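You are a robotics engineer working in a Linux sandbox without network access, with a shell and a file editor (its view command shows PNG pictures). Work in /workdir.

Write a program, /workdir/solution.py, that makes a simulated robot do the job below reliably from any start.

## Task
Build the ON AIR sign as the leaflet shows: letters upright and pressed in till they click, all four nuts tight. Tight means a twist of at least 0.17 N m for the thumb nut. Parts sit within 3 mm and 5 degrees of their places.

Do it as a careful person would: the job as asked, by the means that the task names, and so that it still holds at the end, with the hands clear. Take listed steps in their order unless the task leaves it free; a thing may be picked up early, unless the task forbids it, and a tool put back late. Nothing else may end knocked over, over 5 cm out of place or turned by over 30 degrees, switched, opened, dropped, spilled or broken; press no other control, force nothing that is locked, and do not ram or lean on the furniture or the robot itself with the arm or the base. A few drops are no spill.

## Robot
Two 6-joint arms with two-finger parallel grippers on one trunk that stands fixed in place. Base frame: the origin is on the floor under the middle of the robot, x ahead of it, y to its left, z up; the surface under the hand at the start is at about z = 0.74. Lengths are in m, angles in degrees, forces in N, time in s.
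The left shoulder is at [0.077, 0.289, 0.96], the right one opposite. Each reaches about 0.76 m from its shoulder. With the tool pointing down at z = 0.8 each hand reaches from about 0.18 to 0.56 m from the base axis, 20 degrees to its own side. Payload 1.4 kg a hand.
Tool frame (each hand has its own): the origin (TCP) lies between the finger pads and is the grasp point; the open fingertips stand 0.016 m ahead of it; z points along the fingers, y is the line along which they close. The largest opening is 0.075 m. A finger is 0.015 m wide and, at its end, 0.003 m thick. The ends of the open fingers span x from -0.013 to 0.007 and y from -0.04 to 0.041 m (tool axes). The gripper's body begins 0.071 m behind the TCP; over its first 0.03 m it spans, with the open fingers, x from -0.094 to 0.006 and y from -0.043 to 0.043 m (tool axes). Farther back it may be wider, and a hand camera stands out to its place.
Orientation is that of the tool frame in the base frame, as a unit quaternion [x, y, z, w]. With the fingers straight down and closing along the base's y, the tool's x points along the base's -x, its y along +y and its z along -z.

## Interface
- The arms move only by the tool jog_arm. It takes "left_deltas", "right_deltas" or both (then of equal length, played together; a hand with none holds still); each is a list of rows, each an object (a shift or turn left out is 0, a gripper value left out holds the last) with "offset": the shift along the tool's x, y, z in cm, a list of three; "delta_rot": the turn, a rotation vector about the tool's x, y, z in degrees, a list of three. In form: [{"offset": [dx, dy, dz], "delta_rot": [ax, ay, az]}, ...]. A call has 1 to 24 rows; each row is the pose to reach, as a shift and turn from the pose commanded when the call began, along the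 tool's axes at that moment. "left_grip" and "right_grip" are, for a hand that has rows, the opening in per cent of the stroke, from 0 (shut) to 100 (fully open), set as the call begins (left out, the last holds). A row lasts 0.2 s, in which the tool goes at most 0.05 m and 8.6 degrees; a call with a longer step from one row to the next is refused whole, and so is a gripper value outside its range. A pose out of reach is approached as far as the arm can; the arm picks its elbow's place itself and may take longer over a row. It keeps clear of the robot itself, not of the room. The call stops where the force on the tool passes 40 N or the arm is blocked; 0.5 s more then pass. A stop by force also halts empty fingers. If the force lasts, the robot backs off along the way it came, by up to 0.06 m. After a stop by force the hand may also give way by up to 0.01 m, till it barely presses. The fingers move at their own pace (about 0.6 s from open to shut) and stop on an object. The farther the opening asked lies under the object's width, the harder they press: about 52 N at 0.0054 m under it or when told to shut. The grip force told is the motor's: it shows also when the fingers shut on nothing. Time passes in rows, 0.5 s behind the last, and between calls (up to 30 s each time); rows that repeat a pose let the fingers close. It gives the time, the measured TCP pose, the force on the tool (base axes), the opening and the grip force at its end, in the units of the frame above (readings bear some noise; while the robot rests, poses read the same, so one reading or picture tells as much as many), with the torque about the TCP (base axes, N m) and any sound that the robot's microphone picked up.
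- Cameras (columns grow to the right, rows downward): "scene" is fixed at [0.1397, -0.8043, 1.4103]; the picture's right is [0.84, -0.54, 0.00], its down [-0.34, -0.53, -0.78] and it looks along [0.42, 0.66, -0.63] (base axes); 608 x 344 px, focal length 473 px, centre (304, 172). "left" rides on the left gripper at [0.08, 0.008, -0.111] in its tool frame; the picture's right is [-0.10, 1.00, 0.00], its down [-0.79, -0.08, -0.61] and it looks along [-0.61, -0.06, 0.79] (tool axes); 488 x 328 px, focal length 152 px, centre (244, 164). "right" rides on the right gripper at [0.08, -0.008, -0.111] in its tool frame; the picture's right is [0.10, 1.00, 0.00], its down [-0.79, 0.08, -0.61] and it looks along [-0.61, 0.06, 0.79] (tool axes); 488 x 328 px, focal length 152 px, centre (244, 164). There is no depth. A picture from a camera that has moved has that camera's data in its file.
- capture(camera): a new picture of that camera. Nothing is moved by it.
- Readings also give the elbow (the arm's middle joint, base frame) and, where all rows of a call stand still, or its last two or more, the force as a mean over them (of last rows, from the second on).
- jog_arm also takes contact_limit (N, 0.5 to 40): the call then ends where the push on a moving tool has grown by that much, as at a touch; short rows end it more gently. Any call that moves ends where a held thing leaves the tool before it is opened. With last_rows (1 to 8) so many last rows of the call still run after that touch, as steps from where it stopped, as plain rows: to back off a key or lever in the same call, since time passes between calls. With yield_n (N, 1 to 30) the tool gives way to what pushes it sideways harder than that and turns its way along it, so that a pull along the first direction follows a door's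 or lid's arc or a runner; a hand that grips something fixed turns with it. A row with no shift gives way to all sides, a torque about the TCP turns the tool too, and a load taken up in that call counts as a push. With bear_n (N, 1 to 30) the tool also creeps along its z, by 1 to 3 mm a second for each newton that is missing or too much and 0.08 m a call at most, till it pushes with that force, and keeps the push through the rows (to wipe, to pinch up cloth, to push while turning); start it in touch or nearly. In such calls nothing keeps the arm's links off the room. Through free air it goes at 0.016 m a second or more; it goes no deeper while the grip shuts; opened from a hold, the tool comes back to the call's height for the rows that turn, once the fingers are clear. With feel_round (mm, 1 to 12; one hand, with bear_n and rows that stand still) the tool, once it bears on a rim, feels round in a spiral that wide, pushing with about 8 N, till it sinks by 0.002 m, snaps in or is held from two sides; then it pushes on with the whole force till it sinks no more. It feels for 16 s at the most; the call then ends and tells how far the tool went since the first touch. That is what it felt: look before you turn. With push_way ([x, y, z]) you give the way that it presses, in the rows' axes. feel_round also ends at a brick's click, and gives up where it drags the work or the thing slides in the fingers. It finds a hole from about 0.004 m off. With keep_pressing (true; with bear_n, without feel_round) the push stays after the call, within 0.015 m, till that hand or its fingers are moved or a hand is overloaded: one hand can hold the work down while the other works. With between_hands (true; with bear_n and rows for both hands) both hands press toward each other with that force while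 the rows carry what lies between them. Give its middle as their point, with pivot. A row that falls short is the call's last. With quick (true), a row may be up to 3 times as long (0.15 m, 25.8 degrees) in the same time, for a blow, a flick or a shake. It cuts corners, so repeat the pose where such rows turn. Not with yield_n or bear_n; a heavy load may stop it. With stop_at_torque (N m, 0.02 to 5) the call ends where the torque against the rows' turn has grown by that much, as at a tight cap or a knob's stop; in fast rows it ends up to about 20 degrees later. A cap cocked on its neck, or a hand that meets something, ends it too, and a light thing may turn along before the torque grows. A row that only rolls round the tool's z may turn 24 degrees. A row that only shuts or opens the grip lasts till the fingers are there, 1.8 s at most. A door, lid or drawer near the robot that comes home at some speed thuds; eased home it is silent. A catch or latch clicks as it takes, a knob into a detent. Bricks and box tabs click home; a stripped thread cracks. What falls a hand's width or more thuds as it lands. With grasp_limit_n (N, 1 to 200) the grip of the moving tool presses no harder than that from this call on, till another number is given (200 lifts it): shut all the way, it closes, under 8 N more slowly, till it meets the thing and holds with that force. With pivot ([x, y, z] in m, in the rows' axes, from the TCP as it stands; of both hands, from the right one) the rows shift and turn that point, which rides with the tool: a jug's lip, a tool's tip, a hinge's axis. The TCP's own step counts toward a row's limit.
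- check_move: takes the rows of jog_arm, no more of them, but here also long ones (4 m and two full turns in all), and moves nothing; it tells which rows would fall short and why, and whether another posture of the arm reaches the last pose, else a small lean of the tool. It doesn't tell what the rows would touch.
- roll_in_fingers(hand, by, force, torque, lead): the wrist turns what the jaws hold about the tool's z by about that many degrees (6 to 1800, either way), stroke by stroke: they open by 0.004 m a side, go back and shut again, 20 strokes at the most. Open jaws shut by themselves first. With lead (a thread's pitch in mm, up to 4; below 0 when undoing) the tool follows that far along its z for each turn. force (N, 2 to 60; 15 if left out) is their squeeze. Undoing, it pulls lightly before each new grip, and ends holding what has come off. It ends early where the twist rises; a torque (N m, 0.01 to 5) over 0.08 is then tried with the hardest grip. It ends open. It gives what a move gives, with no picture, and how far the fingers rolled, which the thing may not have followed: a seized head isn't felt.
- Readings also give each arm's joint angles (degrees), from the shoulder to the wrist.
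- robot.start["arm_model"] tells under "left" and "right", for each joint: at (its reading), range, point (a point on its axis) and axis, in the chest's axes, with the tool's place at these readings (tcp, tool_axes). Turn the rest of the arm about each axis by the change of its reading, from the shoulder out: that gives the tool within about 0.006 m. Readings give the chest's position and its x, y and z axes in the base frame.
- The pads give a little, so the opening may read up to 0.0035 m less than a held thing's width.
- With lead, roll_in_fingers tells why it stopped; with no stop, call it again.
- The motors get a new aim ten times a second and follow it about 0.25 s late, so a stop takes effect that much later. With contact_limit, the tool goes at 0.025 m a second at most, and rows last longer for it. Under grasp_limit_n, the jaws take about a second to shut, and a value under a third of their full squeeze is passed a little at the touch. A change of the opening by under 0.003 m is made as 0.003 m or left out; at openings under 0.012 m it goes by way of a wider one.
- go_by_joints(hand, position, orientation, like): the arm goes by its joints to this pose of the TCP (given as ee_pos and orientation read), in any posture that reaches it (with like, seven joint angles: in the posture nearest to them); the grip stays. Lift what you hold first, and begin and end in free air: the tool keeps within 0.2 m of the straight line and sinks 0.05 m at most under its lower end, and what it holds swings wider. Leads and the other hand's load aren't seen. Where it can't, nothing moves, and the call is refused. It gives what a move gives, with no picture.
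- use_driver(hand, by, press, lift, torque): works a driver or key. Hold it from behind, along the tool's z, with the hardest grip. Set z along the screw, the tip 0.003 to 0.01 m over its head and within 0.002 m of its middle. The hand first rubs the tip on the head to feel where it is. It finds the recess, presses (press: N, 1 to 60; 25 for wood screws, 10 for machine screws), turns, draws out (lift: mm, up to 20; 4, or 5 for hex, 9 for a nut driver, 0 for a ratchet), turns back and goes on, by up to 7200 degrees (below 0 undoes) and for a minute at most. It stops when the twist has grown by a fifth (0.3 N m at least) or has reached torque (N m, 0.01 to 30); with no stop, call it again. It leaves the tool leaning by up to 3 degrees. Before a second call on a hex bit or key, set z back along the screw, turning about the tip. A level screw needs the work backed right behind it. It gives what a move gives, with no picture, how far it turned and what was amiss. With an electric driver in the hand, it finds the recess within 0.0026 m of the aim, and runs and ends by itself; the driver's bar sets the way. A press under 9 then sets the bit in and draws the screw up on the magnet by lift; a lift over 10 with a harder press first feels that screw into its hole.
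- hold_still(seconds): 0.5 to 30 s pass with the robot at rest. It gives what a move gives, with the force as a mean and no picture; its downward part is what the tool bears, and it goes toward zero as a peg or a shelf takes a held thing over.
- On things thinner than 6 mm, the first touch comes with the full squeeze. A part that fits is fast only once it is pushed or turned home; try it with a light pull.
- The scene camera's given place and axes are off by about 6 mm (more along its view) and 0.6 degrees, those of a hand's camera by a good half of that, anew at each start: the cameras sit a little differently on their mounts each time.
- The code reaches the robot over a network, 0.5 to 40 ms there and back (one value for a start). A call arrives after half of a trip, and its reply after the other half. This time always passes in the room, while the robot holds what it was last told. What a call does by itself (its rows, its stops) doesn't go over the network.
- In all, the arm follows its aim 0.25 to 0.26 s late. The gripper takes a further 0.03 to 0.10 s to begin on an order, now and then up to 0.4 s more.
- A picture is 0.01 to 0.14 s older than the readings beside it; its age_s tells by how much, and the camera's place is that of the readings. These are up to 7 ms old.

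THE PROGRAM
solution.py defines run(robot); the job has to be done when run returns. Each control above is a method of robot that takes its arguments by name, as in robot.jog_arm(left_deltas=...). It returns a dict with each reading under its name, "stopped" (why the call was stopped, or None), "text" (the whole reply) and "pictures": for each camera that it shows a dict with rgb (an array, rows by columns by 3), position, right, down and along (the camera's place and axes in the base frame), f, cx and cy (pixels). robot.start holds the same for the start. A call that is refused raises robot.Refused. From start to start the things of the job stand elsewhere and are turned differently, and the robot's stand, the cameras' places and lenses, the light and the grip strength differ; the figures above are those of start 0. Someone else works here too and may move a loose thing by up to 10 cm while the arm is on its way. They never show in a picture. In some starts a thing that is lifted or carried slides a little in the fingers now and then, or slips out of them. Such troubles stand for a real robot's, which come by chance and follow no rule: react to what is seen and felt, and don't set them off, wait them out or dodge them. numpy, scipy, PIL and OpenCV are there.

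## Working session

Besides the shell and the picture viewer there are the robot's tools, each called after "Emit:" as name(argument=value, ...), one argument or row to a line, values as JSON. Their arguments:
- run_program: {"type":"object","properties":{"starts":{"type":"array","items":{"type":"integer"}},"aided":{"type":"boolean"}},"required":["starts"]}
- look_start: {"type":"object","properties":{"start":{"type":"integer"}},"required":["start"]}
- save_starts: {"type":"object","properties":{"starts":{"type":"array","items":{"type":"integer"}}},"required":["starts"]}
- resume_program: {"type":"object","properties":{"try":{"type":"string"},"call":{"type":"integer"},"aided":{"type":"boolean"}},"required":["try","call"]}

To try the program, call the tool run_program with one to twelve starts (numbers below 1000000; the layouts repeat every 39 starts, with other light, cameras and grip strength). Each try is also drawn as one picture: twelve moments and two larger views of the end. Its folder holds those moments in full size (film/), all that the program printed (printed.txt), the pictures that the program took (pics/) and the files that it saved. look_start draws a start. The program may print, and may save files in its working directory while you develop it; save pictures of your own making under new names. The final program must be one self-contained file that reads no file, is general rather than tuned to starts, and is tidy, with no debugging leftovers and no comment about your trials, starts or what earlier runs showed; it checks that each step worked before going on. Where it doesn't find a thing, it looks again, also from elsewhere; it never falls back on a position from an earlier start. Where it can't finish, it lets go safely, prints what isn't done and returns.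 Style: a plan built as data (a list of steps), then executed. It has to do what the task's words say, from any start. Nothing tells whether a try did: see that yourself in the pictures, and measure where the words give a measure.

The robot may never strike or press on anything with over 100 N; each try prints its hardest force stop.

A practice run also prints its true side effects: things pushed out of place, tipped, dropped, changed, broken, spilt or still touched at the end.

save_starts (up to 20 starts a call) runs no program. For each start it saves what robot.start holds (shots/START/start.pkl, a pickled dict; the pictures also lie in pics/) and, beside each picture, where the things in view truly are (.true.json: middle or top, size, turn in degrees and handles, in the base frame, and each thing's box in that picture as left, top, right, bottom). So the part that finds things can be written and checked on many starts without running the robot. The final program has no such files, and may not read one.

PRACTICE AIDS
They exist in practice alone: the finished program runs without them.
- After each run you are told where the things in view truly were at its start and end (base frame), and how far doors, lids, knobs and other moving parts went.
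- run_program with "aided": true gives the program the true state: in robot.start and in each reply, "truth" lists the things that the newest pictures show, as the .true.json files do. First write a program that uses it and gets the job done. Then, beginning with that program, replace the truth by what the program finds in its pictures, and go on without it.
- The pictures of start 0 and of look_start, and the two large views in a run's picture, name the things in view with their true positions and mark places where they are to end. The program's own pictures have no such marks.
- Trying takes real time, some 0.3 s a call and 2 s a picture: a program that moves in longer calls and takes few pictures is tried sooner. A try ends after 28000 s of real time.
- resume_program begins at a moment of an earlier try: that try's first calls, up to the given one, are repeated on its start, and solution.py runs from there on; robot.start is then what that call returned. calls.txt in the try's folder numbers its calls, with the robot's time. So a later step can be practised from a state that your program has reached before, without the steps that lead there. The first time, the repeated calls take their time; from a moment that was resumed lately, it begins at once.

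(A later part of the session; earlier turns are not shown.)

```bash
cd /workdir && cat src/f_hands.py | tail -n +331; cat src/i_nuts.py
```

```text
        joints, (least, ample, penalty) = arm.joints_for(tools), tightness
        costs = strain(joints)
        reached = np.isfinite(costs)
        if reached.any():
            gaps = self.gaps(arm, joints[reached], opening, but)
            costs[reached] += np.where(gaps > least, penalty * (ample - gaps).clip(0) / (ample - least), np.inf)
        for tool in (tool for owner, tool in self.mishaps if owner is arm):
            costs += 3 * (norm(tools[..., :2, 3] - tool[:2, 3]) < 0.025) * (norm(tools[..., :3, 1] - tool[:3, 1]) < 0.4)
        return costs

    def press_costs(self, arm, tools, but=None):
        return self.costs(arm, tools, 0, but, (0.003, 0.012, 3.6))

    def hold_costs(self, arm, poses, holds, room, but):
        """The cost of taking each hold on a part in each of some poses."""
        tools = poses[None] @ np.array([hold.pose for hold in holds])[:, None]
        costs, widths = 0.5 * np.minimum(strain(arm.joints_for(shift(z=0.03) @ tools)), 6), np.array([hold.width for hold in holds])
        for width in set(widths):
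            costs[widths == width] += self.costs(arm, tools[widths == width], width + room, but, (0.001, 0.005, 8))
        return costs

    def grasp_costs(self, arm, pose, kind, holds, room, but=None):
        """For each hold, the cost of taking it on a part at a pose, and the part's best twin pose for it."""
        twins = pose @ twins_of(kind)
        costs = self.hold_costs(arm, twins, holds, room, but)
        return costs.min(axis=1), twins[costs.argmin(axis=1)]

    def twin_for(self, arm, part, hold):
        """That twin of a part's pose on which an arm best takes a hold."""
        cost, twin = self.grasp_costs(arm, part.pose, part.kind, [hold], PICK_ROOM, part)
        if not np.isfinite(cost[0]):
            raise Setback(f"the {part.kind} cannot be taken so")
        return twin[0]

    def hover(self, arm, tool, height=HOVER):
        return arm.way_up(arm.joints_for(tool), tool[2, 3] + height)[-1]

    def look(self, arm):
        """Takes a picture, measures the held part and the case in it, and returns it with the case's pose."""
        view = arm.picture()
        if arm.load and arm.load.kind != "cover":
            self.gauge(arm, view)
        case = self.bench.see_case(arm, view, self.hiding(arm, view))
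        return view, self.bench.case if case is None else case

    @staticmethod
    def hiding(arm, view):
        return [carry(view.tool @ arm.load.pose, shape_of(arm.load.kind))] if arm.load else []

    def gauge(self, arm, view):
        """Measures where the held part sits in the fingers."""
        load = arm.load
        if not arm.holds_load():
            raise Setback(f"the {load.kind} is not in the fingers")
        start, closing = view.tool @ load.felt, np.abs(load.felt[1, :3]) > 0.7
        sigma = np.where(closing, 0.0005, (0.003, 0.003, 0.0003))
        if load.kind in RINGS:
            faces_camera = carry(inverse(start), place_of(view.camera))[Z] > 0.03
            painting = fit_ring(view, load.kind, start, sigma, view.gripper, -0.001) if faces_camera else None
            pose = painting and painting.pose
        else:
            pose = fit_tile(view, load.kind, start, spread(sigma, 0.7), np.zeros_like(view.gripper))
        if pose is not None:
            load.pose = inverse(view.tool) @ pose

    def find(self, arm, part, tool_for, opening):
        """Hovers over a part until a picture shows it where it was thought to be; returns that picture."""
        for _ in range(4):
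            self.travel(arm, self.hover(arm, tool_for()), opening)
            before, sightings = part.pose, part.sightings
            view = self.look(arm)[0]
            self.bench.see_parts(view, forget=False)
            if part.sightings == sightings:
                view = self.look(self.watch(carry(part.pose, shape_of(part.kind)), [arm]))[0]
                self.bench.see_parts(view)
                if part.sightings <= 1:
                    break
                self.travel(arm, self.hover(arm, tool_for()))
            if flat_gap(before, part.pose) < 0.008:
                return view
        raise Setback(f"the {part.kind} is not where it was")

    def pick(self, arm, part, hold):
        """Takes a loose part up from the table."""
        view = self.find(arm, part, lambda: self.twin_for(arm, part, hold) @ hold.pose, hold.width + PICK_ROOM)
        twins = part.pose @ twins_of(part.kind)
        if part.kind in RINGS:
            twins = shift(*place_of(part.pose)) @ turn(Z, [yaw_of(arm.tool @ inverse(hold.pose))])
        self.seize(arm, part, twins[np.argmax(twins[:, :2, 0] @ (arm.tool @ inverse(hold.pose))[:2, 0])], hold, view)

    def seize(self, arm, part, pose, hold, view, deepest=-1.0):
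        """Feels for the ground beside a part, corrects the pose that a view gave it by that, and takes it."""
        descent = Descent(arm, shift(z=-hold.lift) @ pose @ hold.pose)
        rise = descent.touch(0.004, deepest)
        if rise > 0.008:
            raise Setback(f"a finger came down on something beside the {part.kind}")
        sight = carry(pose, (0, 0, shape_of(part.kind)[-1, 2])) - place_of(view.camera)
        self.take(descent, part, shift(*(sight * rise * (rise > deepest) / sight[2])) @ pose, hold)

    def take(self, descent, part, pose, hold):
        """Comes down on a part that is known to have a pose, and shuts the fingers on it."""
        arm, descent.goal = descent.arm, pose @ hold.pose
        if not descent.alight((0.0025, 0.0012)):
            raise Setback("the arm does not come to its place")
        arm.grip(0, GRIP_FORCE)
        self.bench.loose.remove(part)
        felt = frame(inverse(hold.pose)[:3, :3], place_of(inverse(arm.tool) @ pose) * (1, 0, 1))
        arm.load = Load(part.kind, felt, hold.width, felt)
        self.look(arm)

    def release(self, arm, room=RELEASE_ROOM):
        """Opens the fingers and lifts them clear."""
        arm.grip(arm.load.width + room)
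        arm.load = None
        arm.rise(0.03)

    def put_down(self, arm, tool):
        """Sets the held part on the table, with the tool at about a pose."""
        self.travel(arm, self.hover(arm, tool, 0.02))
        self.look(arm)
        Descent(arm, tool).touch(0.005)
        part = Part(arm.load.kind, arm.tool @ arm.load.pose, sightings=2)
        arm.glide(arm.tool)
        part.astray = tumble_of(part.kind, part.pose) > 45
        if not part.astray:
            part.pose = shift(*part.middle[:2], TABLE) @ turn(Z, yaw_of(part.pose))
        self.bench.loose.append(part)
        self.release(arm, PICK_ROOM)

    def lower(self, arm, seat, lip):
        """Feels the lip above a seat with the held part set askew, then pecks until the part has gone past it.
        Returns the descent whose goal is on the lip."""
        load = arm.load

        def goal_for(case, offset):
            return case @ shift(z=lip) @ seat @ offset @ inverse(load.pose)

        askew = shift(y=0.005) if load.kind in RINGS else turn(Z, 9)
        self.travel(arm, self.hover(arm, goal_for(self.bench.case, askew), 0.018))
        descent = Descent(arm, goal_for(self.look(arm)[1], askew), carry(load.pose, shape_of(load.kind)[::2] * 0.5))
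        level, past = descent.touch(0.002, -0.008), -min(0.55 * lip, 0.006)
        if level < -0.008:
            return descent
        if abs(level) > 0.0025:
            load.felt, level = inverse(arm.tool) @ shift(z=-level) @ arm.tool @ load.felt, 0.0
        search = Search()
        for _ in range(PECKS):
            descent.go(0.012)
            goal, axes = goal_for(self.look(arm)[1], shift()), arm.tool[:2, :2]
            descent.goal = shift(*(axes @ search.aim), level) @ goal
            if descent.touch(0.0015, past) < past or self.clicked:
                return descent
            search.missed((carry(arm.tool, descent.points) - carry(goal, descent.points)).mean(axis=0)[:2] @ axes)
        raise Setback(f"the {load.kind} does not go onto its place")

    def direct_ways(self, part, place, holds):
        """The cheapest way for each arm to take a part to a place, as (cost, arm, hold, the place's twin)."""
        ways = []
        for arm in self.arms:
            costs, twins = self.grasp_costs(arm, place, part.kind, holds, RELEASE_ROOM, part)
            costs = costs + [abs(hold.pitch) / 10 for hold in holds]
            useful = np.flatnonzero(np.isfinite(costs))
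            if len(useful):
                costs = costs[useful] + self.grasp_costs(arm, part.pose, part.kind, [holds[i] for i in useful], PICK_ROOM, part)[0]
                best = useful[costs.argmin()]
                ways.append((costs.min(), arm, holds[best], twins[best]))
        return min(ways, key=lambda way: way[0], default=(np.inf, None, None, None))

    def relay_way(self, part, place, holds):
        """The cheapest way to take a part to a free spot from which an arm can take it on to a place."""
        spots = self.bench.bare[self.bench.room_at(self.bench.bare, part) > 0.045]
        giver, taker = (min(self.arms, key=lambda arm: norm((place_of(pose) - foot_of(arm.side))[:2])) for pose in (part.pose, place))
        reaches = np.array([norm(spots - foot_of(arm.side)[:2]) for arm in (giver, taker)])
        effort = (30 * (reaches - 0.43).clip(0) + 30 * (0.25 - reaches).clip(0)).sum(axis=0) + norm(spots - part.pose[:2, 3]) + norm(spots - place[:2, 3])
        ways = []
        for _ in range(6):
            spot = spots[effort.argmin()]
            effort = effort + 100 * (norm(spots - spot) < 0.05)
            for yaw in (0,) if part.kind in RINGS else range(0, 360, 45):
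                pose = shift(*spot, TABLE) @ turn(Z, yaw)
                cost, *way = self.direct_ways(part, pose, holds_of(part.kind))
                if np.isfinite(cost):
                    before, part.pose = part.pose, pose
                    ways.append((cost + min(self.direct_ways(part, place, holds)[0], 50), *way))
                    part.pose = before
            if any(way[0] < 8 for way in ways):
                break
        return min(ways, key=lambda way: way[0], default=(np.inf, None, None, None))

    def drag_way(self, part):
        """How to drag a part under the fingertips toward a spot where it can be pinched: the arm, the tool's
        pose from the pressed point, and the part's shift, all after their cost. That is infinite if there is no way."""
        top = carry(part.pose, (0, 0, shape_of(part.kind)[-1, 2] - 0.002 * (part.kind in POCKETS)))
        shifts = circle(1, 0, 16)[:, None] * np.arange(0, 0.23, 0.015)[:, None]
        room = self.bench.room_at((top + shifts)[..., :2], part) - radius_of(part.kind)
        free = np.logical_and.accumulate(room >= min(room[0, 0], 0.006), axis=1)
        ways = {}
        for arm, nearer in itertools.product(self.arms, (0, 0.006, 0.012) if part.kind in POCKETS else (0,)):
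            inward = (foot_of(arm.side) - top)[:2]
            presses = shift(*(nearer * inward / norm(inward))) @ PRESSES
            costs = self.press_costs(arm, shift(*top) @ presses, part) + PRESS_TILTS / 30 + 500 * nearer
            usable = np.argsort(costs)[:min(np.isfinite(costs).sum(), 120)]
            for index in usable[::len(usable) // 15 + 1]:
                along_way = np.full(free.shape, np.inf)
                along_way[free] = self.press_costs(arm, np.array([shift(*(top + by)) for by in shifts[free]]) @ presses[index], part)
                along_way = np.maximum.accumulate(along_way, axis=1) + costs[index] + 30 * norm(shifts)
                for spot in map(tuple, np.argwhere(np.isfinite(along_way) & (norm(shifts) > 0.02))):
                    if along_way[spot] < ways.get(spot, (np.inf,))[0]:
                        ways[spot] = along_way[spot], arm, presses[index], shifts[spot]
        for cost, arm, press, by in sorted(ways.values(), key=lambda way: way[0]):
            if self.grasp_costs(arm, shift(*by) @ part.pose, part.kind, holds_of(part.kind), PICK_ROOM + 0.012, part)[0].min() < 3:
                return cost, arm, press, by
        cost, *way = min(ways.values(), key=lambda way: norm(top + way[3] - foot_of(way[1].side)), default=[np.inf])
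        return cost + 20, *way

    def drag(self, part, arm, press, by):
        """Presses the shut fingertips on a part and draws it along the table."""
        point = shift(z=shape_of(part.kind)[-1, 2]) @ shift(*(-0.005 * by / norm(by) * (part.kind in RINGS))) @ press
        self.find(arm, part, lambda: shift(*place_of(part.pose)) @ point, 0.0)
        tool = shift(*place_of(part.pose)) @ point
        depth = Descent(arm, tool).touch(0.0015 if part.kind in RINGS else 0.004) - 0.003
        for share in np.linspace(0, 1, int(norm(by) / 0.02) + 2)[1:]:
            arm.glide(shift(*(share * by[:2]), depth) @ tool, rest=2)
            depth += np.clip((arm.force[2] - DRAG_FORCE) / 2500, -0.002, 0.002)
        part.pose, part.sharpness = shift(*by) @ part.pose, 0.0
        arm.rise(HOVER)
        self.bench.see_parts(self.look(arm)[0])

    def reach_cost(self, part):
        """The cost of getting hold of a part, be it after a drag. A sleeve is apt to topple in one."""
        cost = min(self.grasp_costs(arm, part.pose, part.kind, holds_of(part.kind), PICK_ROOM, part)[0].min() for arm in self.arms)
        return cost if np.isfinite(cost) else self.drag_way(part)[0] + (30 if part.kind == "sleeve" else 10)

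    def bring_near(self, part):
        """Frees a part that cannot be pinched where it lies, by shifting the cover or by dragging the part."""
        cost, *way = self.drag_way(part)
        if (cost > 20 or part.kind == "sleeve") and make_room(self, lambda: self.reach_cost(part)):
            return
        if not way:
            raise Setback(f"no {part.kind} can be reached")
        self.drag(part, *way)

    def sure_parts(self, kind):
        """The loose parts of a kind that have been seen twice, after a second look if there are none."""
        while True:
            parts = [part for part in self.bench.loose if part.kind == kind]
            if not parts:
                self.bench.missing.setdefault(kind, [])
                raise Setback(f"no {kind} is to be seen")
            if any(part.sightings > 1 for part in parts):
                return [part for part in parts if part.sightings > 1]
            part = max(parts, key=lambda part: part.sharpness)
            self.bench.see_parts(self.look(self.watch(carry(part.pose, shape_of(kind)), self.arms))[0])
            self.bench.loose = [other for other in self.bench.loose if other is not part or part.sightings > 1]

    def fetch(self, kind, seat):
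        """Picks a part of a kind up so that it can go onto a seat. Returns the arm and the seat's twin for it."""
        holds = [hold for hold in holds_of(kind) if abs(hold.pitch) <= SETTING_PITCH]
        for _ in range(10):
            place = self.bench.case @ seat
            parts = sorted(self.sure_parts(kind), key=lambda part: (not part.astray, flat_gap(part.pose, place)))
            if parts[0].astray:
                self.salvage(parts[0])
                continue
            (cost, arm, hold, twin), part = min(((self.direct_ways(part, place, holds), part) for part in parts), key=lambda pair: pair[0][0])
            for other in parts if cost > 7 else ():
                relay_cost, *relay = self.relay_way(other, place, holds)
                if relay_cost + 3 < cost:
                    self.pick(relay[0], other, relay[1])
                    self.put_down(relay[0], relay[2] @ inverse(relay[0].load.pose))
                    break
            else:
                if not np.isfinite(cost):
                    self.bring_near(part)
                    continue
                twin = inverse(self.bench.case) @ twin
                self.pick(arm, part, hold)
                return arm, twin
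        raise Setback(f"the {kind} cannot be brought to its place")


# ---------------------------------------------------------------------------------------------
# The thumb nuts: set on a stud's plain tip, run down stroke by stroke, then twisted tight
# ---------------------------------------------------------------------------------------------

STROKE_STEP = 7.2
TURNING_OPENING = 2 * RINGS["nut"].radius + 0.012
FREE_TURN = 360 * (THREAD_START - NUT_SEAT) / THREAD_PITCH
RUNNING_GRIP = 20
SNUG, TIGHT = 0.12, 0.28


def turning_way(hands, nut):
    """The arm that can best turn a nut on its stud, and its tool's poses along one stroke in the case's frame."""
    yaws, ways = np.arange(180, -180, -STROKE_STEP), []
    for arm, hold in itertools.product(hands.arms, holds_of("nut")):
        tools = nut.pose @ shift(z=-hold.lift) @ turn(Z, yaws) @ hold.pose
        costs = hands.costs(arm, hands.bench.case @ tools, TURNING_OPENING, nut, (0.002, 0.005, 1))
        for steps in range(4, 21, 2):
            spans = (np.arange(len(yaws))[:, None] + np.arange(steps + 1)) % len(yaws)
            worst = costs[spans].max(axis=1)
            ways.append((worst.min() + len(yaws) / steps + abs(hold.pitch) / 5, arm, tools[spans[worst.argmin()]]))
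    cost, *way = min(ways, key=lambda way: way[0])
    if not np.isfinite(cost):
        raise Setback("the nut cannot be turned where it is")
    return way


def turn_stroke(arm, tools, twists, by_feel):
    """Turns the gripped nut along a stroke, by feel in short steps if it may seat, and notes the twists
    on it. Returns the number of steps that were made."""
    path, made = arm.joints_for(shift(z=-0.0007) @ tools[1:]), 0
    while made < len(path) and (not made or twists[-1] < TIGHT):
        ahead = path[made:made + (len(path) if not by_feel else 2 if max(twists) < SNUG else 1)]
        if not arm.follow(ahead, rest=1 + by_feel):
            raise Setback("the fingers were stopped while turning the nut")
        made += len(ahead)
        twists.append(arm.twist)
    return made


def tighten_nut(hands, nut, free_turn):
    """Turns a nut, after `free_turn` degrees by feel, until it has twice borne the twist that makes it tight."""
    arm, stroke = turning_way(hands, nut)
    hands.travel(arm, hands.hover(arm, hands.bench.case @ stroke[0], 0.025), TURNING_OPENING)
    tools, turned, twists, firm = hands.look(arm)[1] @ stroke, 0.0, [0.0], 0
    arm.glide(tools[0])
    while turned < 1.5 * FREE_TURN:
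        if (arm.miss(tools[0]) > 0.003).any() and not Descent(arm, tools[0]).alight((0.002, 0.002)):
            raise Setback("the fingers do not come round the nut")
        by_feel = turned + STROKE_STEP * len(tools) > free_turn or max(twists) > SNUG
        arm.grip(0, 200 if by_feel else RUNNING_GRIP)
        if abs(arm.opening - 2 * RINGS["nut"].radius) > 0.005:
            hands.bench.fitted.remove(nut)
            raise Setback("there is no nut between the fingers")
        made = turn_stroke(arm, tools, twists, by_feel)
        turned += STROKE_STEP * made
        firm = firm + 1 if twists[-1] >= TIGHT else 0
        arm.grip(TURNING_OPENING)
        if firm == 2:
            return arm.rise(0.03)
        arm.follow(arm.joints_for(tools[made - 1::-1]))
    raise Setback("the nut does not get tight")


def fit_nut(hands, stud):
    """Sets a nut on a stud, unless one is there already, and tightens it."""
    seat = shift(*STUDS[stud], THREAD_START)
    nut, free_turn = hands.bench.fitted_at("nut", seat), 0.0
    if nut is None:
        arm, seat = hands.fetch("nut", seat)
        past_thread_start = THREAD_START - STUD_TOP - 0.0035
        if hands.lower(arm, seat, STUD_TOP - THREAD_START).sink((-0.008, -0.011), past_thread_start) < past_thread_start:
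            arm.load.pose = arm.load.felt = arm.load.pose @ shift(z=RINGS["nut"].height) @ turn(Y, 180)
            raise Setback("the nut slides over the thread: it is upside down")
        hands.release(arm)
        nut, free_turn = Part("nut", seat), 0.95 * FREE_TURN
        hands.bench.fitted.append(nut)
    tighten_nut(hands, nut, free_turn)
```

```bash
cd /workdir && cat src/b_vision2.py src/d_bench.py
```

```text
# ---------------------------------------------------------------------------------------------
# Rings that have fallen, and may lie anywhere and any way up
# ---------------------------------------------------------------------------------------------

class Patch:
    """What a view shows round a point, redrawn as if it were seen straight on."""
    CELLS = np.stack(stencil(0.024, 0.001), axis=-1)
    DIRECTIONS = circle(1, 0, 60)[:, :2]

    def __init__(self, view, point, blur):
        self.eye, self.distance = place_of(view.camera), norm(point - place_of(view.camera))
        self.axes = Rotation.align_vectors([point - self.eye], [(0, 0, 1)])[0].as_matrix()
        pixels = view.project(point + self.CELLS @ self.axes[:, :2].T)
        seen = view.sees(pixels, view.gripper) & (norm(self.CELLS) < 0.021 + 2 * blur)
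        self.cells, self.rgb = self.CELLS[seen], ndimage.gaussian_filter(view.sample(view.rgb, pixels), (1000 * blur,) * 2 + (0,))[seen]
        self.rgb -= self.rgb.mean(axis=0)
        self.reaches = (self.DIRECTIONS @ self.cells.T).astype(np.float32)
        self.sectors = special.softmax(self.cells @ circle(400, 0, 10)[:, :2].T, axis=1)
        self.blur = np.hypot(blur, 0.6 * self.distance / view.focus)

    def project(self, points):
        local = (points - self.eye) @ self.axes
        return local[:, :2] / local[:, 2:] * self.distance

    def depth(self, points):
        """How deep each cell lies within the outline of a convex thing."""
        return ((self.DIRECTIONS @ self.project(points).T).max(axis=1, keepdims=True).astype(np.float32) - self.reaches).min(axis=0)

    def layers(self, ring, pose):
        """How much each cell shows of a ring's bore, its flat faces, its shadow, each strip of its wall and
        each sector of the ground."""
        eye, blur = carry(inverse(pose), self.eye)[Z], self.blur
        face = wall = shadow = 0
        for radius, low, high in ring.drums[::1 if eye > ring.waist else -1]:
            ends = [carry(pose, circle(radius, z)) for z in (low, high)]
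            depth = self.depth(np.vstack(ends))
            body, top = special.ndtr(depth / blur), special.ndtr(self.depth(ends[int(eye > low)]) / blur) * (not low < eye < high)
            face, wall, shadow = face * (1 - body) + top, wall * (1 - body) + body - top, np.maximum(shadow, special.ndtr(depth / 0.005))
        bore = face * special.ndtr(self.depth(carry(pose, circle(ring.bore, ring.height * (eye > 0)))) / blur)
        foot, head = self.project(carry(pose, [(0, 0, 0), (0, 0, ring.height)]))
        across = (self.cells - foot) @ ((head - foot)[::-1] * (1, -1)) / (norm(head - foot) + 1e-9) / ring.radius
        strips, ground = special.softmax(-(across[:, None] - np.linspace(-0.9, 0.9, 7)) ** 2 / 0.06, axis=1), 1 - face - wall
        sheen = (face - bore)[:, None] * (self.cells - head) / ring.radius
        return np.c_[bore, face - bore, 0.3 * sheen, 0.2 * shadow * ground, wall[:, None] * strips, ground[:, None] * self.sectors]

    def explain(self, layers, values):
        """The weights of layers that best explain some values of the cells."""
        return np.linalg.solve(layers.T @ layers + 0.3 * np.eye(layers.shape[1]), layers.T @ values)

    def unexplained(self, layers):
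        return self.rgb - layers @ self.explain(layers, self.rgb)


def fit_tumbled(patches, ring, start, sigma):
    """Shifts and tilts a ring until it explains some patches, of which all but the first may be a little off.
    `start` is the pose of its middle. Returns the share of the contrast left unexplained, and the new such pose."""
    def pose_at(step):
        return shift(*step[:3]) @ start @ small_motion(np.r_[0, 0, 0, step[3:], 0])

    def layers_at(patch, step):
        return patch.layers(ring, pose_at(step) @ shift(z=-ring.height / 2))

    prior = np.diag(np.r_[sigma, np.full(3 * len(patches) - 3, 0.002)] ** -2)
    shares = [np.c_[np.eye(5), np.kron(unit[1:], np.eye(5, 3))] for unit in np.eye(len(patches))]
    state, probes = np.zeros(len(prior)), np.array([2e-4, 2e-4, 2e-4, 1, 1])
    for _ in range(5):
        information, pull = prior.copy(), -prior @ state
        for patch, share in zip(patches, shares):
            layers = layers_at(patch, share @ state)
            colours, error = patch.explain(layers, patch.rgb), patch.unexplained(layers).ravel()
            slopes = np.array([(layers_at(patch, share @ state + step) - layers) @ colours for step in np.diag(probes)])
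            slopes = share.T @ ((slopes - layers @ patch.explain(layers, slopes)).reshape(5, -1) / probes[:, None])
            weighted = slopes / (error ** 2 + 4 * error.var() + 1e-4) / 6
            information, pull = information + weighted @ slopes.T, pull + weighted @ error
        state = state + np.linalg.solve(information, pull)
    left = [patch.unexplained(layers_at(patch, share @ state)).var() / patch.unexplained(patch.sectors).var()
            for patch, share in zip(patches, shares)]
    return np.exp(np.log(left).mean()), pose_at(state[:5])


def see_tumbled(views, kind, point, level_at, likely_axis=(0, 0, 0)):
    """The pose of a ring whose middle is near a point, and the share of the contrast that it leaves unexplained.
    A ring that leans is thought less likely than one that stands or lies. The first view counts most."""
    ring, level = RINGS[kind], level_at(point[None, :2])[0]
    views = [view for view in views if view.sees(view.project(point), view.gripper, 6)]
    if not views:
        return None, 1.0

    def rested(middle):
        sight = place_of(middle) - place_of(views[0].camera)
        return shift(*(sight * (level - ring.lowest(middle @ shift(z=-ring.height / 2))) / sight[2])) @ middle

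    leans = range(0, 181 if ring.waist else 91, 45)
    guesses = [(lean, shift(*point) @ turn(Z, yaw) @ turn(Y, lean)) for lean in leans for yaw in range(0, 360, 45 if lean % 180 else 360)]
    for blur in (0.0015, 0.0):
        patches, fits = [Patch(view, place_of(guesses[0][1]), blur) for view in views], []
        for lean, middle in guesses:
            sigma = (0.006, 0.006, 0.001, 20 if lean % 180 else 1, 20 if lean % 90 else 1)
            unexplained, middle = fit_tumbled(patches, ring, rested(middle), sigma)
            fits.append((unexplained * (1.4 if lean % 90 else 1) * (0.6 if middle[:3, 2] @ likely_axis > 0.8 else 1), lean, middle))
        fits.sort(key=lambda fit: fit[0])
        guesses = [fit[1:] for fit in fits[:8]]
    return rested(fits[0][2]) @ shift(z=-ring.height / 2), fits[0][0]


def stray_spots(looks, kind, level_at):
    """The places that look like a ring of a kind, each with how much it does. Each look is a view and the mask
    of the known things in it; `level_at` tells the height of what a ring would rest on."""
    low, high = (TABLE_EDGE, -0.68), (0.8, 0.68)

    def mean_map(height, measure):
        votes, weights = 0, 1e-9
        for view, hidden in looks:
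            plan = Plan(view, lambda spots: level_at(spots) + height, 0.002, low, high)
            weight = view.sees(plan.pixels, hidden) * (view.camera[2, 3] - plan.points[..., 2]) ** 2 / norm(plan.points - place_of(view.camera)) ** 4
            votes, weights = votes + weight * measure(plan.draw(view.rgb)), weights + weight
        return (votes / weights).astype(np.float32), weights

    def brassy(rgb):
        return (np.abs(hue_of(rgb) - 43) < 16) & (np.ptp(rgb, axis=2) > np.minimum(0.45 * rgb.max(axis=2), 0.25).clip(0.12))

    def steely(rgb):
        light = rgb.max(axis=2)
        usual = cv2.medianBlur((100 * light).clip(0, 255).astype(np.uint8), 21) / 100
        return (np.abs(light - usual) / 0.15).clip(max=1) * (np.ptp(rgb, axis=2) < 0.3 * light) * (light > 0.28)

    def pale(rgb):
        return (2 * rgb.min(axis=2) - rgb.max(axis=2)).clip(0)

    alike, radius = mean_map(0.01, brassy if kind == "nut" else steely)[0], np.hypot(*stencil(0.026, 0.002))
    around = np.sort([mean_under(alike, (np.abs(radius - 0.021) < 0.005) & (stencil(0.026, 0.002, yaw)[0] > 0.9 * radius))
                      for yaw in range(0, 360, 30)], axis=0)
    score = cv2.GaussianBlur(mean_under(alike, radius < 0.009) - around[-4:].mean(axis=0), (0, 0), 1)
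    if kind == "sleeve":
        tops, weights = mean_map(RINGS[kind].height, pale)
        bored = cv2.erode(tops, (np.abs(radius - 0.0062) < 0.001).astype(np.uint8)) - tops
        score = np.maximum(score, 0.8 * np.tanh(bored / 0.15) * (weights > 3))
    found = peaks(score, 0.15, 8, 60)
    spots = np.array(low) + 0.002 * found
    return list(zip(np.c_[spots, level_at(spots) + 0.01], score[tuple(found.T)]))


# ---------------------------------------------------------------------------------------------
# What is known of the table, kept up to date from the pictures
# ---------------------------------------------------------------------------------------------

def shape_of(kind):
    """The corners of a box round a part."""
    if kind in RINGS:
        ring = RINGS[kind]
        return box_corners((-ring.radius, -ring.radius, 0), (ring.radius, ring.radius, ring.height))
    return COVER if kind == "cover" else TILE * (1, 1, 1.35)


def radius_of(kind):
    return RINGS[kind].radius if kind in RINGS else norm(TILE[-1, :2])


BACKDROP = box_corners((0, -1, 0), (0.3, 1, 0.5))


@dataclass(eq=False)
class Part:
    """A part, the sharpness of the view that told its pose, how often it was seen, whether it may not stand
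    upright on the table, and whether its way up is unknown. A fitted part's pose is in the case's frame."""
    kind: str
    pose: np.ndarray
    sharpness: float = 0.0
    sightings: int = 1
    astray: bool = False
    doubtful: bool = False

    @property
    def middle(self):
        return carry(self.pose, shape_of(self.kind).mean(axis=0))


class Bench:
    """`stand` is the pose on the table under the standing cover's middle, `slid` how far the cover has been slid
    along its stand and `moved` how far the stand has been. `missing` tells where rings were lost, and
    `decoys` what has looked like a ring but was none."""

    def __init__(self, arms):
        self.calibration = Calibration(arms)
        self.case = None
        self.stand = None
        self.slid, self.moved = np.zeros(3), np.zeros(3)
        self.leaflet = None
        self.cover_in_stand = True
        self.cover = None
        self.loose = []
        self.fitted = []
        self.missing = collections.defaultdict(list)
        self.decoys = collections.defaultdict(list)
        self.surveyed = False
        self.unpressed = False
        self.bare = None
        self.depth = 0.0

    @property
    def letters(self):
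        return [part.kind for part in self.fitted if part.kind in POCKETS]

    def fitted_at(self, kind, seat):
        return next((part for part in self.fitted if part.kind == kind and flat_gap(part.pose, seat) < 0.01), None)

    def fixtures(self, but=None):
        """Case, studs, fitted parts and stand, each as a pose and the corners of a box."""
        things = [(self.case, CASE)] + [(self.case @ shift(*xy), STUD) for xy in STUDS]
        things += [(self.case @ part.pose, shape_of(part.kind)) for part in self.fitted if part is not but]
        if self.cover is not None and but != "cover":
            things.append((self.case @ self.cover, COVER))
        return things + [(shift(*-self.slid) @ self.stand, piece) for piece in STAND_PIECES if self.stand is not None]

    def shift_cover(self, slid, moved):
        self.stand, self.slid, self.moved = shift(*slid - self.slid + moved - self.moved) @ self.stand, slid, moved

    def veils(self):
        """The corners of the cover while it is in its stand."""
        return [carry(self.stand @ COVER_IN_STAND, COVER)] if self.cover_in_stand and self.stand is not None else []

    def obstacles(self, but=None):
        if self.case is None:
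            return []
        things = self.fixtures(but) + [(part.pose, shape_of(part.kind)) for part in self.loose if part is not but]
        if self.cover_in_stand and self.stand is not None and but != "cover":
            things.append((self.stand @ COVER_IN_STAND, COVER + 0.004 * np.sign(COVER)))
        things += [(self.leaflet, LEAFLET)] * (self.leaflet is not None)
        return things + [(shift(self.depth + 0.04, 0, TABLE) @ turn(Y, 30), BACKDROP)]

    def room_at(self, spots, but=None):
        """How far spots on the table (x and y) lie from the nearest thing."""
        things = [carry(pose, surface_points(corners, 0.01))[:, :2] for pose, corners in self.obstacles(but)[:-1]]
        return np.minimum(spatial.KDTree(np.vstack(things)).query(spots)[0], self.depth + 0.05 - spots[..., 0])

    def level_at(self, spots):
        """The height of what a ring would come to rest on at spots (x and y)."""
        tops = [(shift(*-self.slid) @ self.stand, STAND_BAR), (self.case, CASE)]
        tops += [(self.case @ part.pose, TILE * (1, 1, 1.15)) for part in self.fitted if part.kind in POCKETS]
        level = np.full(spots.shape[:-1], TABLE)
        for pose, corners in tops + ([] if self.cover is None else [(self.case @ self.cover, COVER)]):
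            level[(np.abs((spots - pose[:2, 3]) @ pose[:2, :2]) < corners[-1, :2]).all(axis=-1)] = pose[2, 3] + corners[-1, 2]
        return level

    def see_case(self, arm, view, hiding=(), cover=None):
        """Fits the case where a view shows enough of it, and returns its pose as that view has it."""
        cover = self.case @ self.cover if cover is None and self.cover is not None else cover
        covered = cover is not None
        others = list(hiding) + [carry(self.case @ part.pose, shape_of(part.kind)) for part in self.fitted if part.kind in RINGS]
        others += [carry(cover, strip) for strip in BORDER if covered] + self.veils()
        doubt = self.calibration.doubt(arm, view) * 4 + spread((0.002, 0.002, 3e-4), (0.05, 0.05, 0.5))
        reaches = (12, 8, 5, 3, 2, 1.5) if doubt[:3, :3].trace() > 0.008 ** 2 else (5, 3, 2, 1.5)
        fit = fit_case(view, self.calibration.case, doubt, self.letters, others, reaches, covered)
        if fit.seen.sum() < 24 or view.sharpness(place_of(fit.pose)) < 0.15:
            return None
        if min(fit.share(), fit.share(slice(1, None)) if fit.seen[1:].sum() >= 12 else 1) < (0.5 if covered else 0.65):
            fit = find_case(view, 0.1, self.letters) if fit.seen[1:].sum() > 24 else None
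            if fit is None:
                return None
        stayed, slid = self.calibration.surprise(arm, view, fit)
        if stayed > 5.5:
            if slid > 7 or fit.agreed[1:].sum() < 20:
                return None
            self.calibration.loosen_case(0.05, 20, fit.pose)
        pose = self.calibration.update(arm, view, fit)
        self.case = self.calibration.case
        return pose

    def see_parts(self, view, forget=True):
        """Notes the loose parts in a view, and may forget those that it plainly does not show."""
        shapes = [carry(*thing) for thing in self.fixtures()] + [carry(self.leaflet @ shift(z=0.04), LEAFLET[:4])]
        clear = view.hiding(shapes)
        found = find_tiles(view, [letter for letter in POCKETS if letter not in self.letters], clear)
        tiles = found + [(part.kind, part.pose) for part in self.loose if part.kind in POCKETS and
                         part.kind not in dict(found)]
        clear_of_tiles = view.hiding(shapes + [carry(pose, TILE) for _, pose in tiles])
        wanted = [kind for kind in RINGS if sum(part.kind == kind for part in self.fitted) < len(STUDS)]
        unseen = list(self.loose)
        for kind in wanted:
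            found += find_rings(view, kind, clear_of_tiles, [part.pose for part in unseen if part.kind == kind and
                                                             part.sightings > 1 and not part.astray])
        for kind, pose in found:
            sharpness = view.sharpness(place_of(pose))
            twins = [part for part in unseen if part.kind == kind and flat_gap(part.pose, pose) < 0.016]
            if not twins:
                fallen = self.surveyed and kind in RINGS
                self.loose.append(Part(kind, pose, sharpness, astray=fallen, doubtful=fallen))
                continue
            part = min(twins, key=lambda twin: flat_gap(twin.pose, pose))
            unseen.remove(part)
            part.sightings += 1
            if (sharpness > 0.7 * part.sharpness or sharpness > 0.5) and not part.astray:
                part.pose, part.sharpness = pose, sharpness
        clear = view.hiding(shapes + self.veils())
        for part in [part for part in unseen if forget and not (part.astray and part.sightings > 1)]:
            plain = view.sees(view.project(carry(part.pose, shape_of(part.kind))), clear, 8).all()
            if plain and view.sharpness(place_of(part.pose)) > min(0.4, max(0.27, part.sharpness)):
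                part.sightings = min(part.sightings - 1, 1) if view.sharpness(place_of(part.pose)) < 0.6 else 0
        self.loose = [part for part in self.loose if part.sightings > 0]
        self.depth = max([self.depth] + [part.pose[0, 3] for part in self.loose if part.sightings > 1])

    def see_studs(self, looks):
        """Notes the rings on the studs that most of these views, each with its case, show."""
        kind, height = ("sleeve", CASE_TOP) if self.cover is None else ("nut", THREAD_START)
        for stud, place in enumerate(STUDS):
            votes = [ring_on_stud(kind, stud, *look) for look in looks]
            if votes.count(True) > 2 * votes.count(False) + 1 and not self.fitted_at(kind, shift(*place)):
                self.fitted.append(Part(kind, shift(*place, height)))

    def see_stray_tiles(self, views):
        """Notes the tiles that are missing from the table and that these views show elsewhere."""
        sure = [part.kind for part in self.loose if part.sightings > 1] + self.letters
        strays = {}
        for view in views:
            for kind, pose in find_tiles(view, [letter for letter in POCKETS if letter not in sure], view.gripper, True):
                strays.setdefault(kind, []).append(Part(kind, pose, view.sharpness(place_of(pose)), 2, astray=True, doubtful=True))
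        strays = [max(parts, key=lambda part: part.sharpness) for parts in strays.values()]
        strays = [part for part in strays if part.pose[2, 3] > TABLE + 0.008]
        self.loose = [part for part in self.loose if part.kind not in [stray.kind for stray in strays]] + strays

    def ring_spots(self, views, kind):
        """These views with masks of what is known, and the other places in them that look like a ring of a kind."""
        rings = [(part.kind, part.pose) for part in self.loose if not part.doubtful]
        rings += [(part.kind, self.case @ part.pose) for part in self.fitted if part.kind in RINGS]
        shapes = [carry(pose, shape_of(other)) for other, pose in rings] + [carry(self.case @ shift(*xy), STUD * (2, 2, 1)) for xy in STUDS]
        shapes += [carry(shift(*-self.slid) @ self.stand, piece) for piece in STAND_PIECES] + [carry(self.leaflet @ shift(z=0.04), LEAFLET[:4])]
        looks = [(view, view.hiding(shapes)) for view in views]
        return looks, stray_spots(looks, kind, self.level_at)

    def at_stud(self, point):
        return norm(carry(inverse(self.case), point)[:2] - STUDS).min() < 0.011

    def see_stray_ring(self, views, kind):
        """If a ring of a kind is missing, notes what in these views is likeliest to be it."""
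        def likelihood(spot, score):
            way = min((norm(spot[:2] - place) for place in self.missing[kind]), default=0)
            return score - min(3 * way, 0.5) - sum(weight for decoy, weight in self.decoys[kind] if norm((spot - decoy)[:2]) < 0.018)

        guesses = [(part.middle, 0.9) for part in self.loose if part.kind == kind and part.doubtful]
        self.loose = [part for part in self.loose if part.kind != kind or not part.doubtful]
        if sum(part.kind == kind for part in self.loose + self.fitted) >= len(STUDS):
            return
        (looks, spots), strays = self.ring_spots(views, kind), []
        for spot, score in sorted(guesses + spots, key=lambda pair: -likelihood(*pair))[:6]:
            plain = [view for view, hidden in looks if view.sees(view.project(spot), hidden, 3)]
            pose, unexplained = see_tumbled(sorted(plain, key=lambda view: -view.sharpness(spot))[:2], kind, spot, self.level_at)
            stray = Part(kind, pose, sightings=2, astray=True, doubtful=True)
            strays += [(likelihood(spot, score) - unexplained, stray)] * (pose is not None and not self.at_stud(stray.middle))
        if strays:
            self.loose.append(max(strays, key=lambda pair: pair[0])[1])

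    def fit_stand(self, views, pose):
        """Moves the stand from a pose until its cover fits these views. Returns how many marks agree, and the pose."""
        covariance, agreed = spread((0.012, 3e-4, 0.006), (0.2, 2, 0.1)), 0
        for view in views:
            hiding = [carry(self.case, CASE), carry(shift(*-self.slid) @ pose, STAND)]
            fit = fit_cover(view, COVER, pose @ COVER_IN_STAND, covariance + spread(3e-4, 0.05), hiding, (5, 3, 2, 1.5))
            if fit.agreed.sum() >= 15 and fit.share() > 0.4:
                pose = shift(*place_of(fit.pose)[:2], TABLE) @ turn(Z, yaw_of(fit.pose))
                covariance = inverse(inverse(covariance) + 0.1 * fit.information)
                agreed += fit.agreed.sum()
        return agreed, pose

    def see_stand(self, views):
        """Finds the cover in its stand where it was or, with several views, anywhere. Tells whether it did."""
        starts = [self.stand, find_stand(views) if len(views) > 1 else None]
        agreed, pose = max((self.fit_stand(views, start) for start in starts if start is not None), key=lambda fit: fit[0], default=(0, None))
        if agreed >= 25:
            self.stand, self.depth = pose, max(self.depth, carry(pose, COVER)[:, 0].max())
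        return agreed >= 25

    def see_table(self, views):
        """Maps where these views show bare table."""
        plans = [Plan(view, TABLE, 0.005) for view in views]
        bare = np.zeros(plans[0].seen.shape, bool)
        for plan in plans:
            rgb = plan.draw(plan.view.rgb)
            bare |= plan.seen & (rgb.min(axis=2) > 0.62) & (np.ptp(rgb, axis=2) < 0.1)
        room = ndimage.distance_transform_edt(np.pad(bare, 1))[1:-1, 1:-1] * plans[0].cell
        self.bare = plans[0].low + 4 * plans[0].cell * np.argwhere(room[::4, ::4] > 0.04)
```

```bash
cd /workdir && cat src/c_arm.py | sed -n 1,250p
```

```text
# ---------------------------------------------------------------------------------------------
# An arm: its true pose, and moves that allow for the friction in its joints
# ---------------------------------------------------------------------------------------------

# How an arm differs from its readings: the joints' offsets, their give per N m of the arm's own weight,
# the slack in the base joint, and the misplacement of the arm's foot and of the tool.
OFFSET, GIVE, SLACK, FOOT, TOOL = slice(0, 6), slice(6, 12), 12, slice(13, 19), slice(19, 25)
FAULT_MEAN = np.r_[np.zeros(6), 0, 0.08, 0.05, 0.7, 1.7, 0, 0.1, 0.01, 0, -0.004, 0, -1.0, 0, np.zeros(6)]
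FAULT_SIGMA = np.r_[1, 1, 1, 2.5, 1.5, 2.5, 1e-3, 0.06, 0.06, 0.4, 0.7, 1e-3, 0.06,
                    0.008, 0.008, 0.008, 0.7, 1.0, 0.1, 4e-4, 4e-4, 4e-4, 0.2, 0.2, 0.2]
LAG = np.array([0.11, 0.7, 0.45, 0.38, 0.18, 0.22])
STIFFNESS = np.radians([80.0, 80, 80, 10, 10, 10])
MOST_GIVE = 9.3
TOUCH_FORCE, FRICTION_FORCE = 2.2, 7.0
GIVE_PER_NEWTON = 0.00011
AIM_SCATTER = 0.00085
ROW_SHIFT, ROW_TURN, ROWS = 0.044, 7.5, 24
OVERREACH = 3
SMALL_PART = circle(0.015, 0.01, 4)


class Setback(Exception):
    """Something went wrong that a fresh try may mend."""


class Arm:
    def __init__(self, robot, name):
        self.robot, self.name, self.side = robot, name, SIDES[name]
        self.fault = FAULT_MEAN.copy()
        self.mount = camera_mount(self.side)
        self.lead = np.zeros(6)
        self.slack = 0.0
        self.load = None
        self.heard_click = False
        self.note(robot.start)

    def hear(self, reply):
        self.heard_click |= any(sound in reply.get("text", "").partition("heard:")[2] for sound in ("snap", "click"))
        return reply

    def note(self, reply):
        """Takes in the readings of a reply."""
        reading = frame(Rotation.from_quat(reply[self.name + "_orientation"]).as_matrix(), reply[self.name + "_ee_pos"])
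        joints = backward(self.side, reading)
        self.joints = joints if np.isfinite(joints).all() else np.delete(reply[self.name + "_joint angles"], 2)
        self.opening = reply[self.name + "_gripper_width"]
        self.clamping = reply[self.name + "_grip_force"] > 3 and self.opening > 0.001
        self.force = np.array(reply.get(self.name + "_mean force", reply[self.name + "_wrist_force"]))
        self.twist = reply[self.name + "_ft_torque"][Z]
        self.reply = self.hear(reply)
        return reply

    def true_pose(self, joints, fault=None, slack=None):
        """Where the tool is when the joints read so."""
        fault = self.fault if fault is None else fault
        bent = joints + fault[OFFSET] + fault[GIVE] * gravity_load(self.side, joints)
        bent[..., 0] -= fault[SLACK] * (self.slack if slack is None else slack)
        foot = shift(*foot_of(self.side))
        return foot @ small_motion(fault[FOOT]) @ inverse(foot) @ forward(self.side, bent)[0] @ small_motion(fault[TOOL])

    @property
    def tool(self):
        return self.true_pose(self.joints)

    def joints_for(self, tool, slack=0.0):
        """The readings at which the tool truly has a pose (or each of several)."""
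        foot = shift(*foot_of(self.side))
        ideal = foot @ inverse(foot @ small_motion(self.fault[FOOT])) @ tool @ inverse(small_motion(self.fault[TOOL]))
        bent = backward(self.side, ideal)
        joints = bent - self.fault[OFFSET]
        for _ in range(2):
            joints = bent - self.fault[OFFSET] - self.fault[GIVE] * gravity_load(self.side, joints)
        joints[..., 0] += self.fault[SLACK] * slack
        return joints

    def jacobian(self):
        """The tool's shift and turn (base axes, radians) per radian of each joint."""
        poses = forward(self.side, self.joints + np.vstack([np.zeros(6), 0.01 * np.eye(6)]))[0]
        turns = Rotation.from_matrix(poses[1:, :3, :3] @ poses[0, :3, :3].T).as_rotvec()
        return np.c_[place_of(poses[1:]) - place_of(poses[0]), turns].T / np.radians(0.01)

    def send(self, aims, opening=None, pace=1.0, rest=1, **options):
        """Moves the joints' aims through these values; tells whether they were all reached."""
        aim, rows = self.joints + self.lead, []
        for target in aims:
            start = rows[-1] if rows else aim
            probe = forward(self.side, np.linspace(start, target, 9))[0]
            steps = as_step(inverse(probe[:-1]) @ probe[1:])
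            count = 8 * max(norm(steps[:, :3]).max() / ROW_SHIFT, norm(steps[:, 3:]).max() / ROW_TURN) / pace
            rows += list(np.linspace(start, target, int(count) + 2)[1:])
        rows += [rows[-1]] * rest
        if opening is not None:
            options[self.name + "_grip"] = float(np.clip(100 * opening / STROKE, 0, 100))
        for first in range(0, len(rows), ROWS):
            batch = np.array(rows[first:first + ROWS])
            steps = as_step(inverse(forward(self.side, aim)[0]) @ forward(self.side, batch)[0])
            options[self.name + "_deltas"] = [{"offset": list(100 * s[:3]), "delta_rot": list(s[3:])} for s in steps]
            reply = self.note(self.robot.jog_arm(**options))
            if reply["stopped"] or "out of reach" in reply["text"]:
                self.lead = np.zeros(6)
                return False
            aim = batch[-1]
        self.lead = aim - self.joints
        return True

    def follow(self, path, trust=1.0, **options):
        """Moves the joints through these readings, each aim leading by what its joint will lag. `trust` is the
        share of the remaining error that is put down to bias, and so is allowed for from now on."""
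        last, lead, aims = self.joints, self.lead, []
        for joints in np.clip(path, JOINT_LOW + 1, JOINT_HIGH - 1):
            moves = np.abs(joints - last) > 0.012
            lead = np.where(moves, np.sign(joints - last) * LAG, lead)
            self.slack = np.clip(self.slack + (joints[0] - last[0]) / 0.1, -1, 1) if moves[0] else self.slack
            aims += [last + lead] * bool(not aims and moves.any()) + [np.where(moves, joints, last) + lead]
            last = np.where(moves, joints, last)
        done = self.send(aims, **options)
        self.slack = np.clip(self.slack + (self.joints[0] - last[0]) / 0.1, -1, 1)
        weight = COVER_WEIGHT if self.load and self.load.kind == "cover" else 0
        if done and abs(self.force[2] + weight) < TOUCH_FORCE and norm(self.force[:2]) < FRICTION_FORCE:
            self.lead += trust * (lead.clip(-LAG, LAG) - self.lead)
        return done

    def line(self, goal, start=None, spacing=0.012):
        """The readings along the straight way to a tool pose."""
        start = self.tool if start is None else start
        step = as_step(inverse(start) @ goal)
        return self.joints_for(between(start, goal, 1 + int(max(norm(step[:3]) / spacing, norm(step[3:]) / 6))), self.slack)

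    def glide(self, goal, **options):
        path = self.line(goal)
        if joint_room(path).min() < -OVERREACH:
            raise Setback("a place is out of reach")
        return self.follow(path, **options)

    def way_up(self, joints, level):
        """The postures from one straight up to a level, drawn in toward the arm's foot as far as its reach demands."""
        tool = self.true_pose(joints)
        inward = (foot_of(self.side) - place_of(tool))[:2]
        for pull in np.arange(0, 0.2, 0.01) if tool[2, 3] < level else ():
            path = self.line(shift(*(pull * inward / norm(inward)), level - tool[2, 3]) @ tool, tool)
            if strain(path[-1]) < np.inf and joint_room(path).min() > 0:
                return np.vstack([joints, path])
        return joints[None]

    def rise(self, height):
        if height > 0:
            self.follow(self.way_up(self.joints, self.tool[2, 3] + height))

    def miss(self, goal, points=SMALL_PART):
        """How far these points on the tool lie from where a goal has them: sideways, and up or down."""
        errors = carry(self.tool, points) - carry(goal, points)
        return np.array([norm(errors[:, :2]).max(), abs(errors[:, 2].mean())])

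    def grip(self, opening, force=200):
        """Opens or shuts the fingers where they are."""
        self.send([self.joints + self.lead], opening, rest=0, grasp_limit_n=force)

    def holds_load(self):
        return max(0.001, self.load.width - 0.006) < self.opening < self.load.width + 0.003

    def give_under(self, force, point):
        """How far beyond the joints their aims must lie for the tool to push so at a point."""
        wrench = np.r_[force, np.cross(point - place_of(self.tool), force)]
        return self.jacobian().T @ wrench / STIFFNESS

    def picture(self):
        picture = self.hear(self.robot.capture(camera=self.name))["pictures"][self.name]
        return View(picture, self.tool @ self.mount, self.tool, self.opening, self.joints, self.slack)

    def aim_view(self, view):
        """Gives a view of this arm the pose that the calibration now tells."""
        view.tool = self.true_pose(view.joints, slack=view.slack)
        view.camera = view.tool @ self.mount
        return view

    def learn_mount(self, views):
        """Finds the camera's true place on the hand from the fingers in its pictures."""
        covariance = spread(0.003, 0.3)
        for view in views + views[:1]:
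            fit = fit_fingers(self.aim_view(view), covariance + spread(3e-4, 0.01))
            if fit.agreed.min() >= 8:
                self.mount = inverse(fit.pose) @ view.camera
                covariance = inverse(inverse(covariance) + fit.information)


class Descent:
    """A way down to a tool pose. It rocks the tool slightly about some of its points, so that shoulder,
    elbow and wrist all keep moving: a joint that barely moves sticks, and spoils the landing."""
    HOP = 0.014
    ROCKS = np.linspace(-2.5, 2.5, 21)

    def __init__(self, arm, goal, points=SMALL_PART):
        self.arm, self.goal, self.points, self.doubt = arm, goal, points, 6.0
        joints = arm.joints_for(goal)
        self.heading = turn(Z, -arm.side * joints[0])
        slopes = np.array([arm.joints_for(shift(*step) @ goal) - joints for step in -1e-4 * np.eye(3)]) / 1e-4
        top, hop, bottom = (arm.joints_for(self.pose(height, self.ROCKS)) for height in (0.021, self.HOP, -0.013))
        margins = (np.abs(hop - joints)[:, 1:4] / (AIM_SCATTER * norm(slopes.T)[1:4])).min(axis=1)
        merits = np.where(np.minimum(joint_room(top), joint_room(bottom)) > 1, margins.clip(max=5), -9)
        self.rock = self.ROCKS[np.argmax(merits - 0.5 * np.abs(self.ROCKS) - np.minimum(strain(hop), 9))]

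    def pose(self, height, rock):
        pivot = shift(*carry(self.goal, self.points).mean(axis=0)) @ self.heading
        return shift(z=height) @ pivot @ turn(Y, rock * height / self.HOP) @ inverse(pivot) @ self.goal

    def go(self, height, trust=0.0, **options):
        joints = self.arm.joints_for(self.pose(height, self.rock), self.arm.slack)
        if joint_room(joints) < -OVERREACH or not self.arm.follow([joints], trust, **options):
            raise Setback("the arm was stopped on its way down")

    @property
    def borne(self):
        return self.arm.force[2] > TOUCH_FORCE

    @property
    def height(self):
        """How far above the goal the tool is, allowing for its give under a push."""
        rise = carry(self.arm.tool, self.points) - carry(self.goal, self.points)
        return rise[:, 2].mean() + GIVE_PER_NEWTON * self.arm.force[2]

    def alight(self, tolerance, height=0.0):
        """Hops down to a height until it is met, sideways and vertically; tells whether it was."""
        for attempt in range(8):
            trust = self.doubt / (self.doubt + 1)
            self.doubt = trust + 0.08
            self.go(height + self.HOP)
            self.go(height, trust, pace=0.15, rest=2)
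            if (self.arm.miss(self.pose(height, self.rock), self.points) < np.array(tolerance) * (1 + 0.15 * attempt)).all():
                return True
            if self.borne and self.height > height + 0.004:
                break
        return False

    def lean(self):
        """Pushes straight down a little: a far-stretched arm is too soft to feel a touch otherwise."""
        push = self.arm.give_under(np.array([0, 0, -TOUCH_FORCE]), carry(self.arm.tool, self.points).mean(axis=0))
        self.arm.send([self.arm.joints + self.arm.lead + push], pace=0.15, rest=2)

    def sink(self, heights, enough):
        """Goes down through some heights until something bears the tool or it is low enough; returns its height."""
        for height in heights:
            self.go(height, pace=0.08, rest=2)
            if not self.borne and self.height > max(height + 0.003, enough):
                self.lean()
            if self.borne or self.height < enough:
                break
        return self.height
```

```bash
cd /workdir && cat xr.py xc.py; cat hl.sh; cat ed.py
```

```text
T0=time.time();_co=carry_out
def carry_out(hands,step):
    i=PLAN.index(step);say('=====STEP',i,step.title,'cpu %.0f'%time.process_time(),'real %.0f'%(time.time()-T0),'sim',max(a.reply['time_s'] for a in hands.arms));hands.step=i;save(hands,f's{i}')
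    try: return _co(hands,step)
    except Exception: say(traceback.format_exc());raise
_sbi=Setback.__init__
def _sb(self,*a): _sbi(self,*a);say('SETBACK',*a,'<',' '.join(f.name for f in traceback.extract_stack()[-6:-1]))
Setback.__init__=_sb
_rec=Hands.recover
def _recover(h): save(h,f'r{h.robot.n}');_rec(h);say('RECOVERED',[(p.kind,np.round(1000*place_of(p.pose)[:2]).astype(int).tolist(),p.sightings) for p in h.bench.loose])
Hands.recover=_recover
_ts=turn_stroke
def turn_stroke(arm,tools,twists,by_feel):
    n=len(twists);r=_ts(arm,tools,twists,by_feel);say('STROKE',len(tools),r,twists[n:],'miss',1000*arm.miss(tools[r]));return r
_run=run
_H=Hands.__init__
def _init(h,robot): _H(h,robot);robot.hands=h
Hands.__init__=_init
def run(robot): _run(Spy(robot))
def go_on(robot,path,step=None,fix=None,until=99,recover=False):
    robot=Spy(robot);h=restore(robot,'/workdir/runs/'+path+'.pkl')
    upgrade(h)
    if fix: fix(h)
    if recover: h.recover()
    for s in PLAN[h.step if step is None else step:until]:
        if not carry_out(h,s): print('FAILED',s.title);break
    h.withdraw()
def upgrade(h):
    b=h.bench.__dict__
    if 'slid' not in b: b.update(slid=np.zeros(3),moved=np.zeros(3),decoys=collections.defaultdict(list),missing=collections.defaultdict(list),surveyed=True)
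    for a in h.arms: a.__dict__.setdefault('clamping',False)
_mr=make_room
def make_room(h,t):
    r=_mr(h,t);say('MAKE_ROOM',r,'slid',1000*h.bench.slid,'moved',1000*h.bench.moved,'stand',mm(h.bench.stand),*ctrue(h.robot));return r
def ctrue(robot):
    c=true(robot,'case');t=true(robot,'cover');st=[(x['centre'],x['yaw'],x['tilt']) for x in robot.truth or [] if x['name']=='cover stand']
    return ('TRUE cover',t[0] if t else '','case',c[0][:2] if c else '', st)
_sc=see_cover
def see_cover(hands,arm,expected):
    r=_sc(hands,arm,expected);say('COVER',arm.name,mm(r),'holes z',1000*(carry(r,HOLES)[:,2]-COVER_SEAT),*ctrue(hands.robot));return r
_tw=taking_way
def taking_way(hands):
    r=_tw(hands);say('COVERWAY',r[0].name,mm(r[1]),r[2]);return r
#!/bin/bash
# hl.sh run [width]: high-level log
R=runs/$1; [ -d $R ] || R=$(ls -d runs/$1* | tail -1)
grep -v "^  #\|^ALIGHT\|^STROKE\|^LOOK\|^CHECKP\|^TOUCH\|^RELAY\|^TURNING" $R/log.txt | sed 's/np.float64//g; s/array(//g; s/carry_out //g; s/([0-9.]*s)//; s/\([0-9]\{3\}\)\.[0-9]*/\1/g' | tr -s ' ' | grep -v "^SINK ((-0.005\|^SEE_STRAY_RING \[\]" | cut -c1-${2:-170}
def sub(f,a,b,n=1):
    f='/workdir/src/'+f if '/' not in f else f
    s=open(f).read();assert a in s,(f,a);assert n==0 or s.count(a)==1,(f,a,s.count(a));open(f,'w').write(s.replace(a,b))
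```

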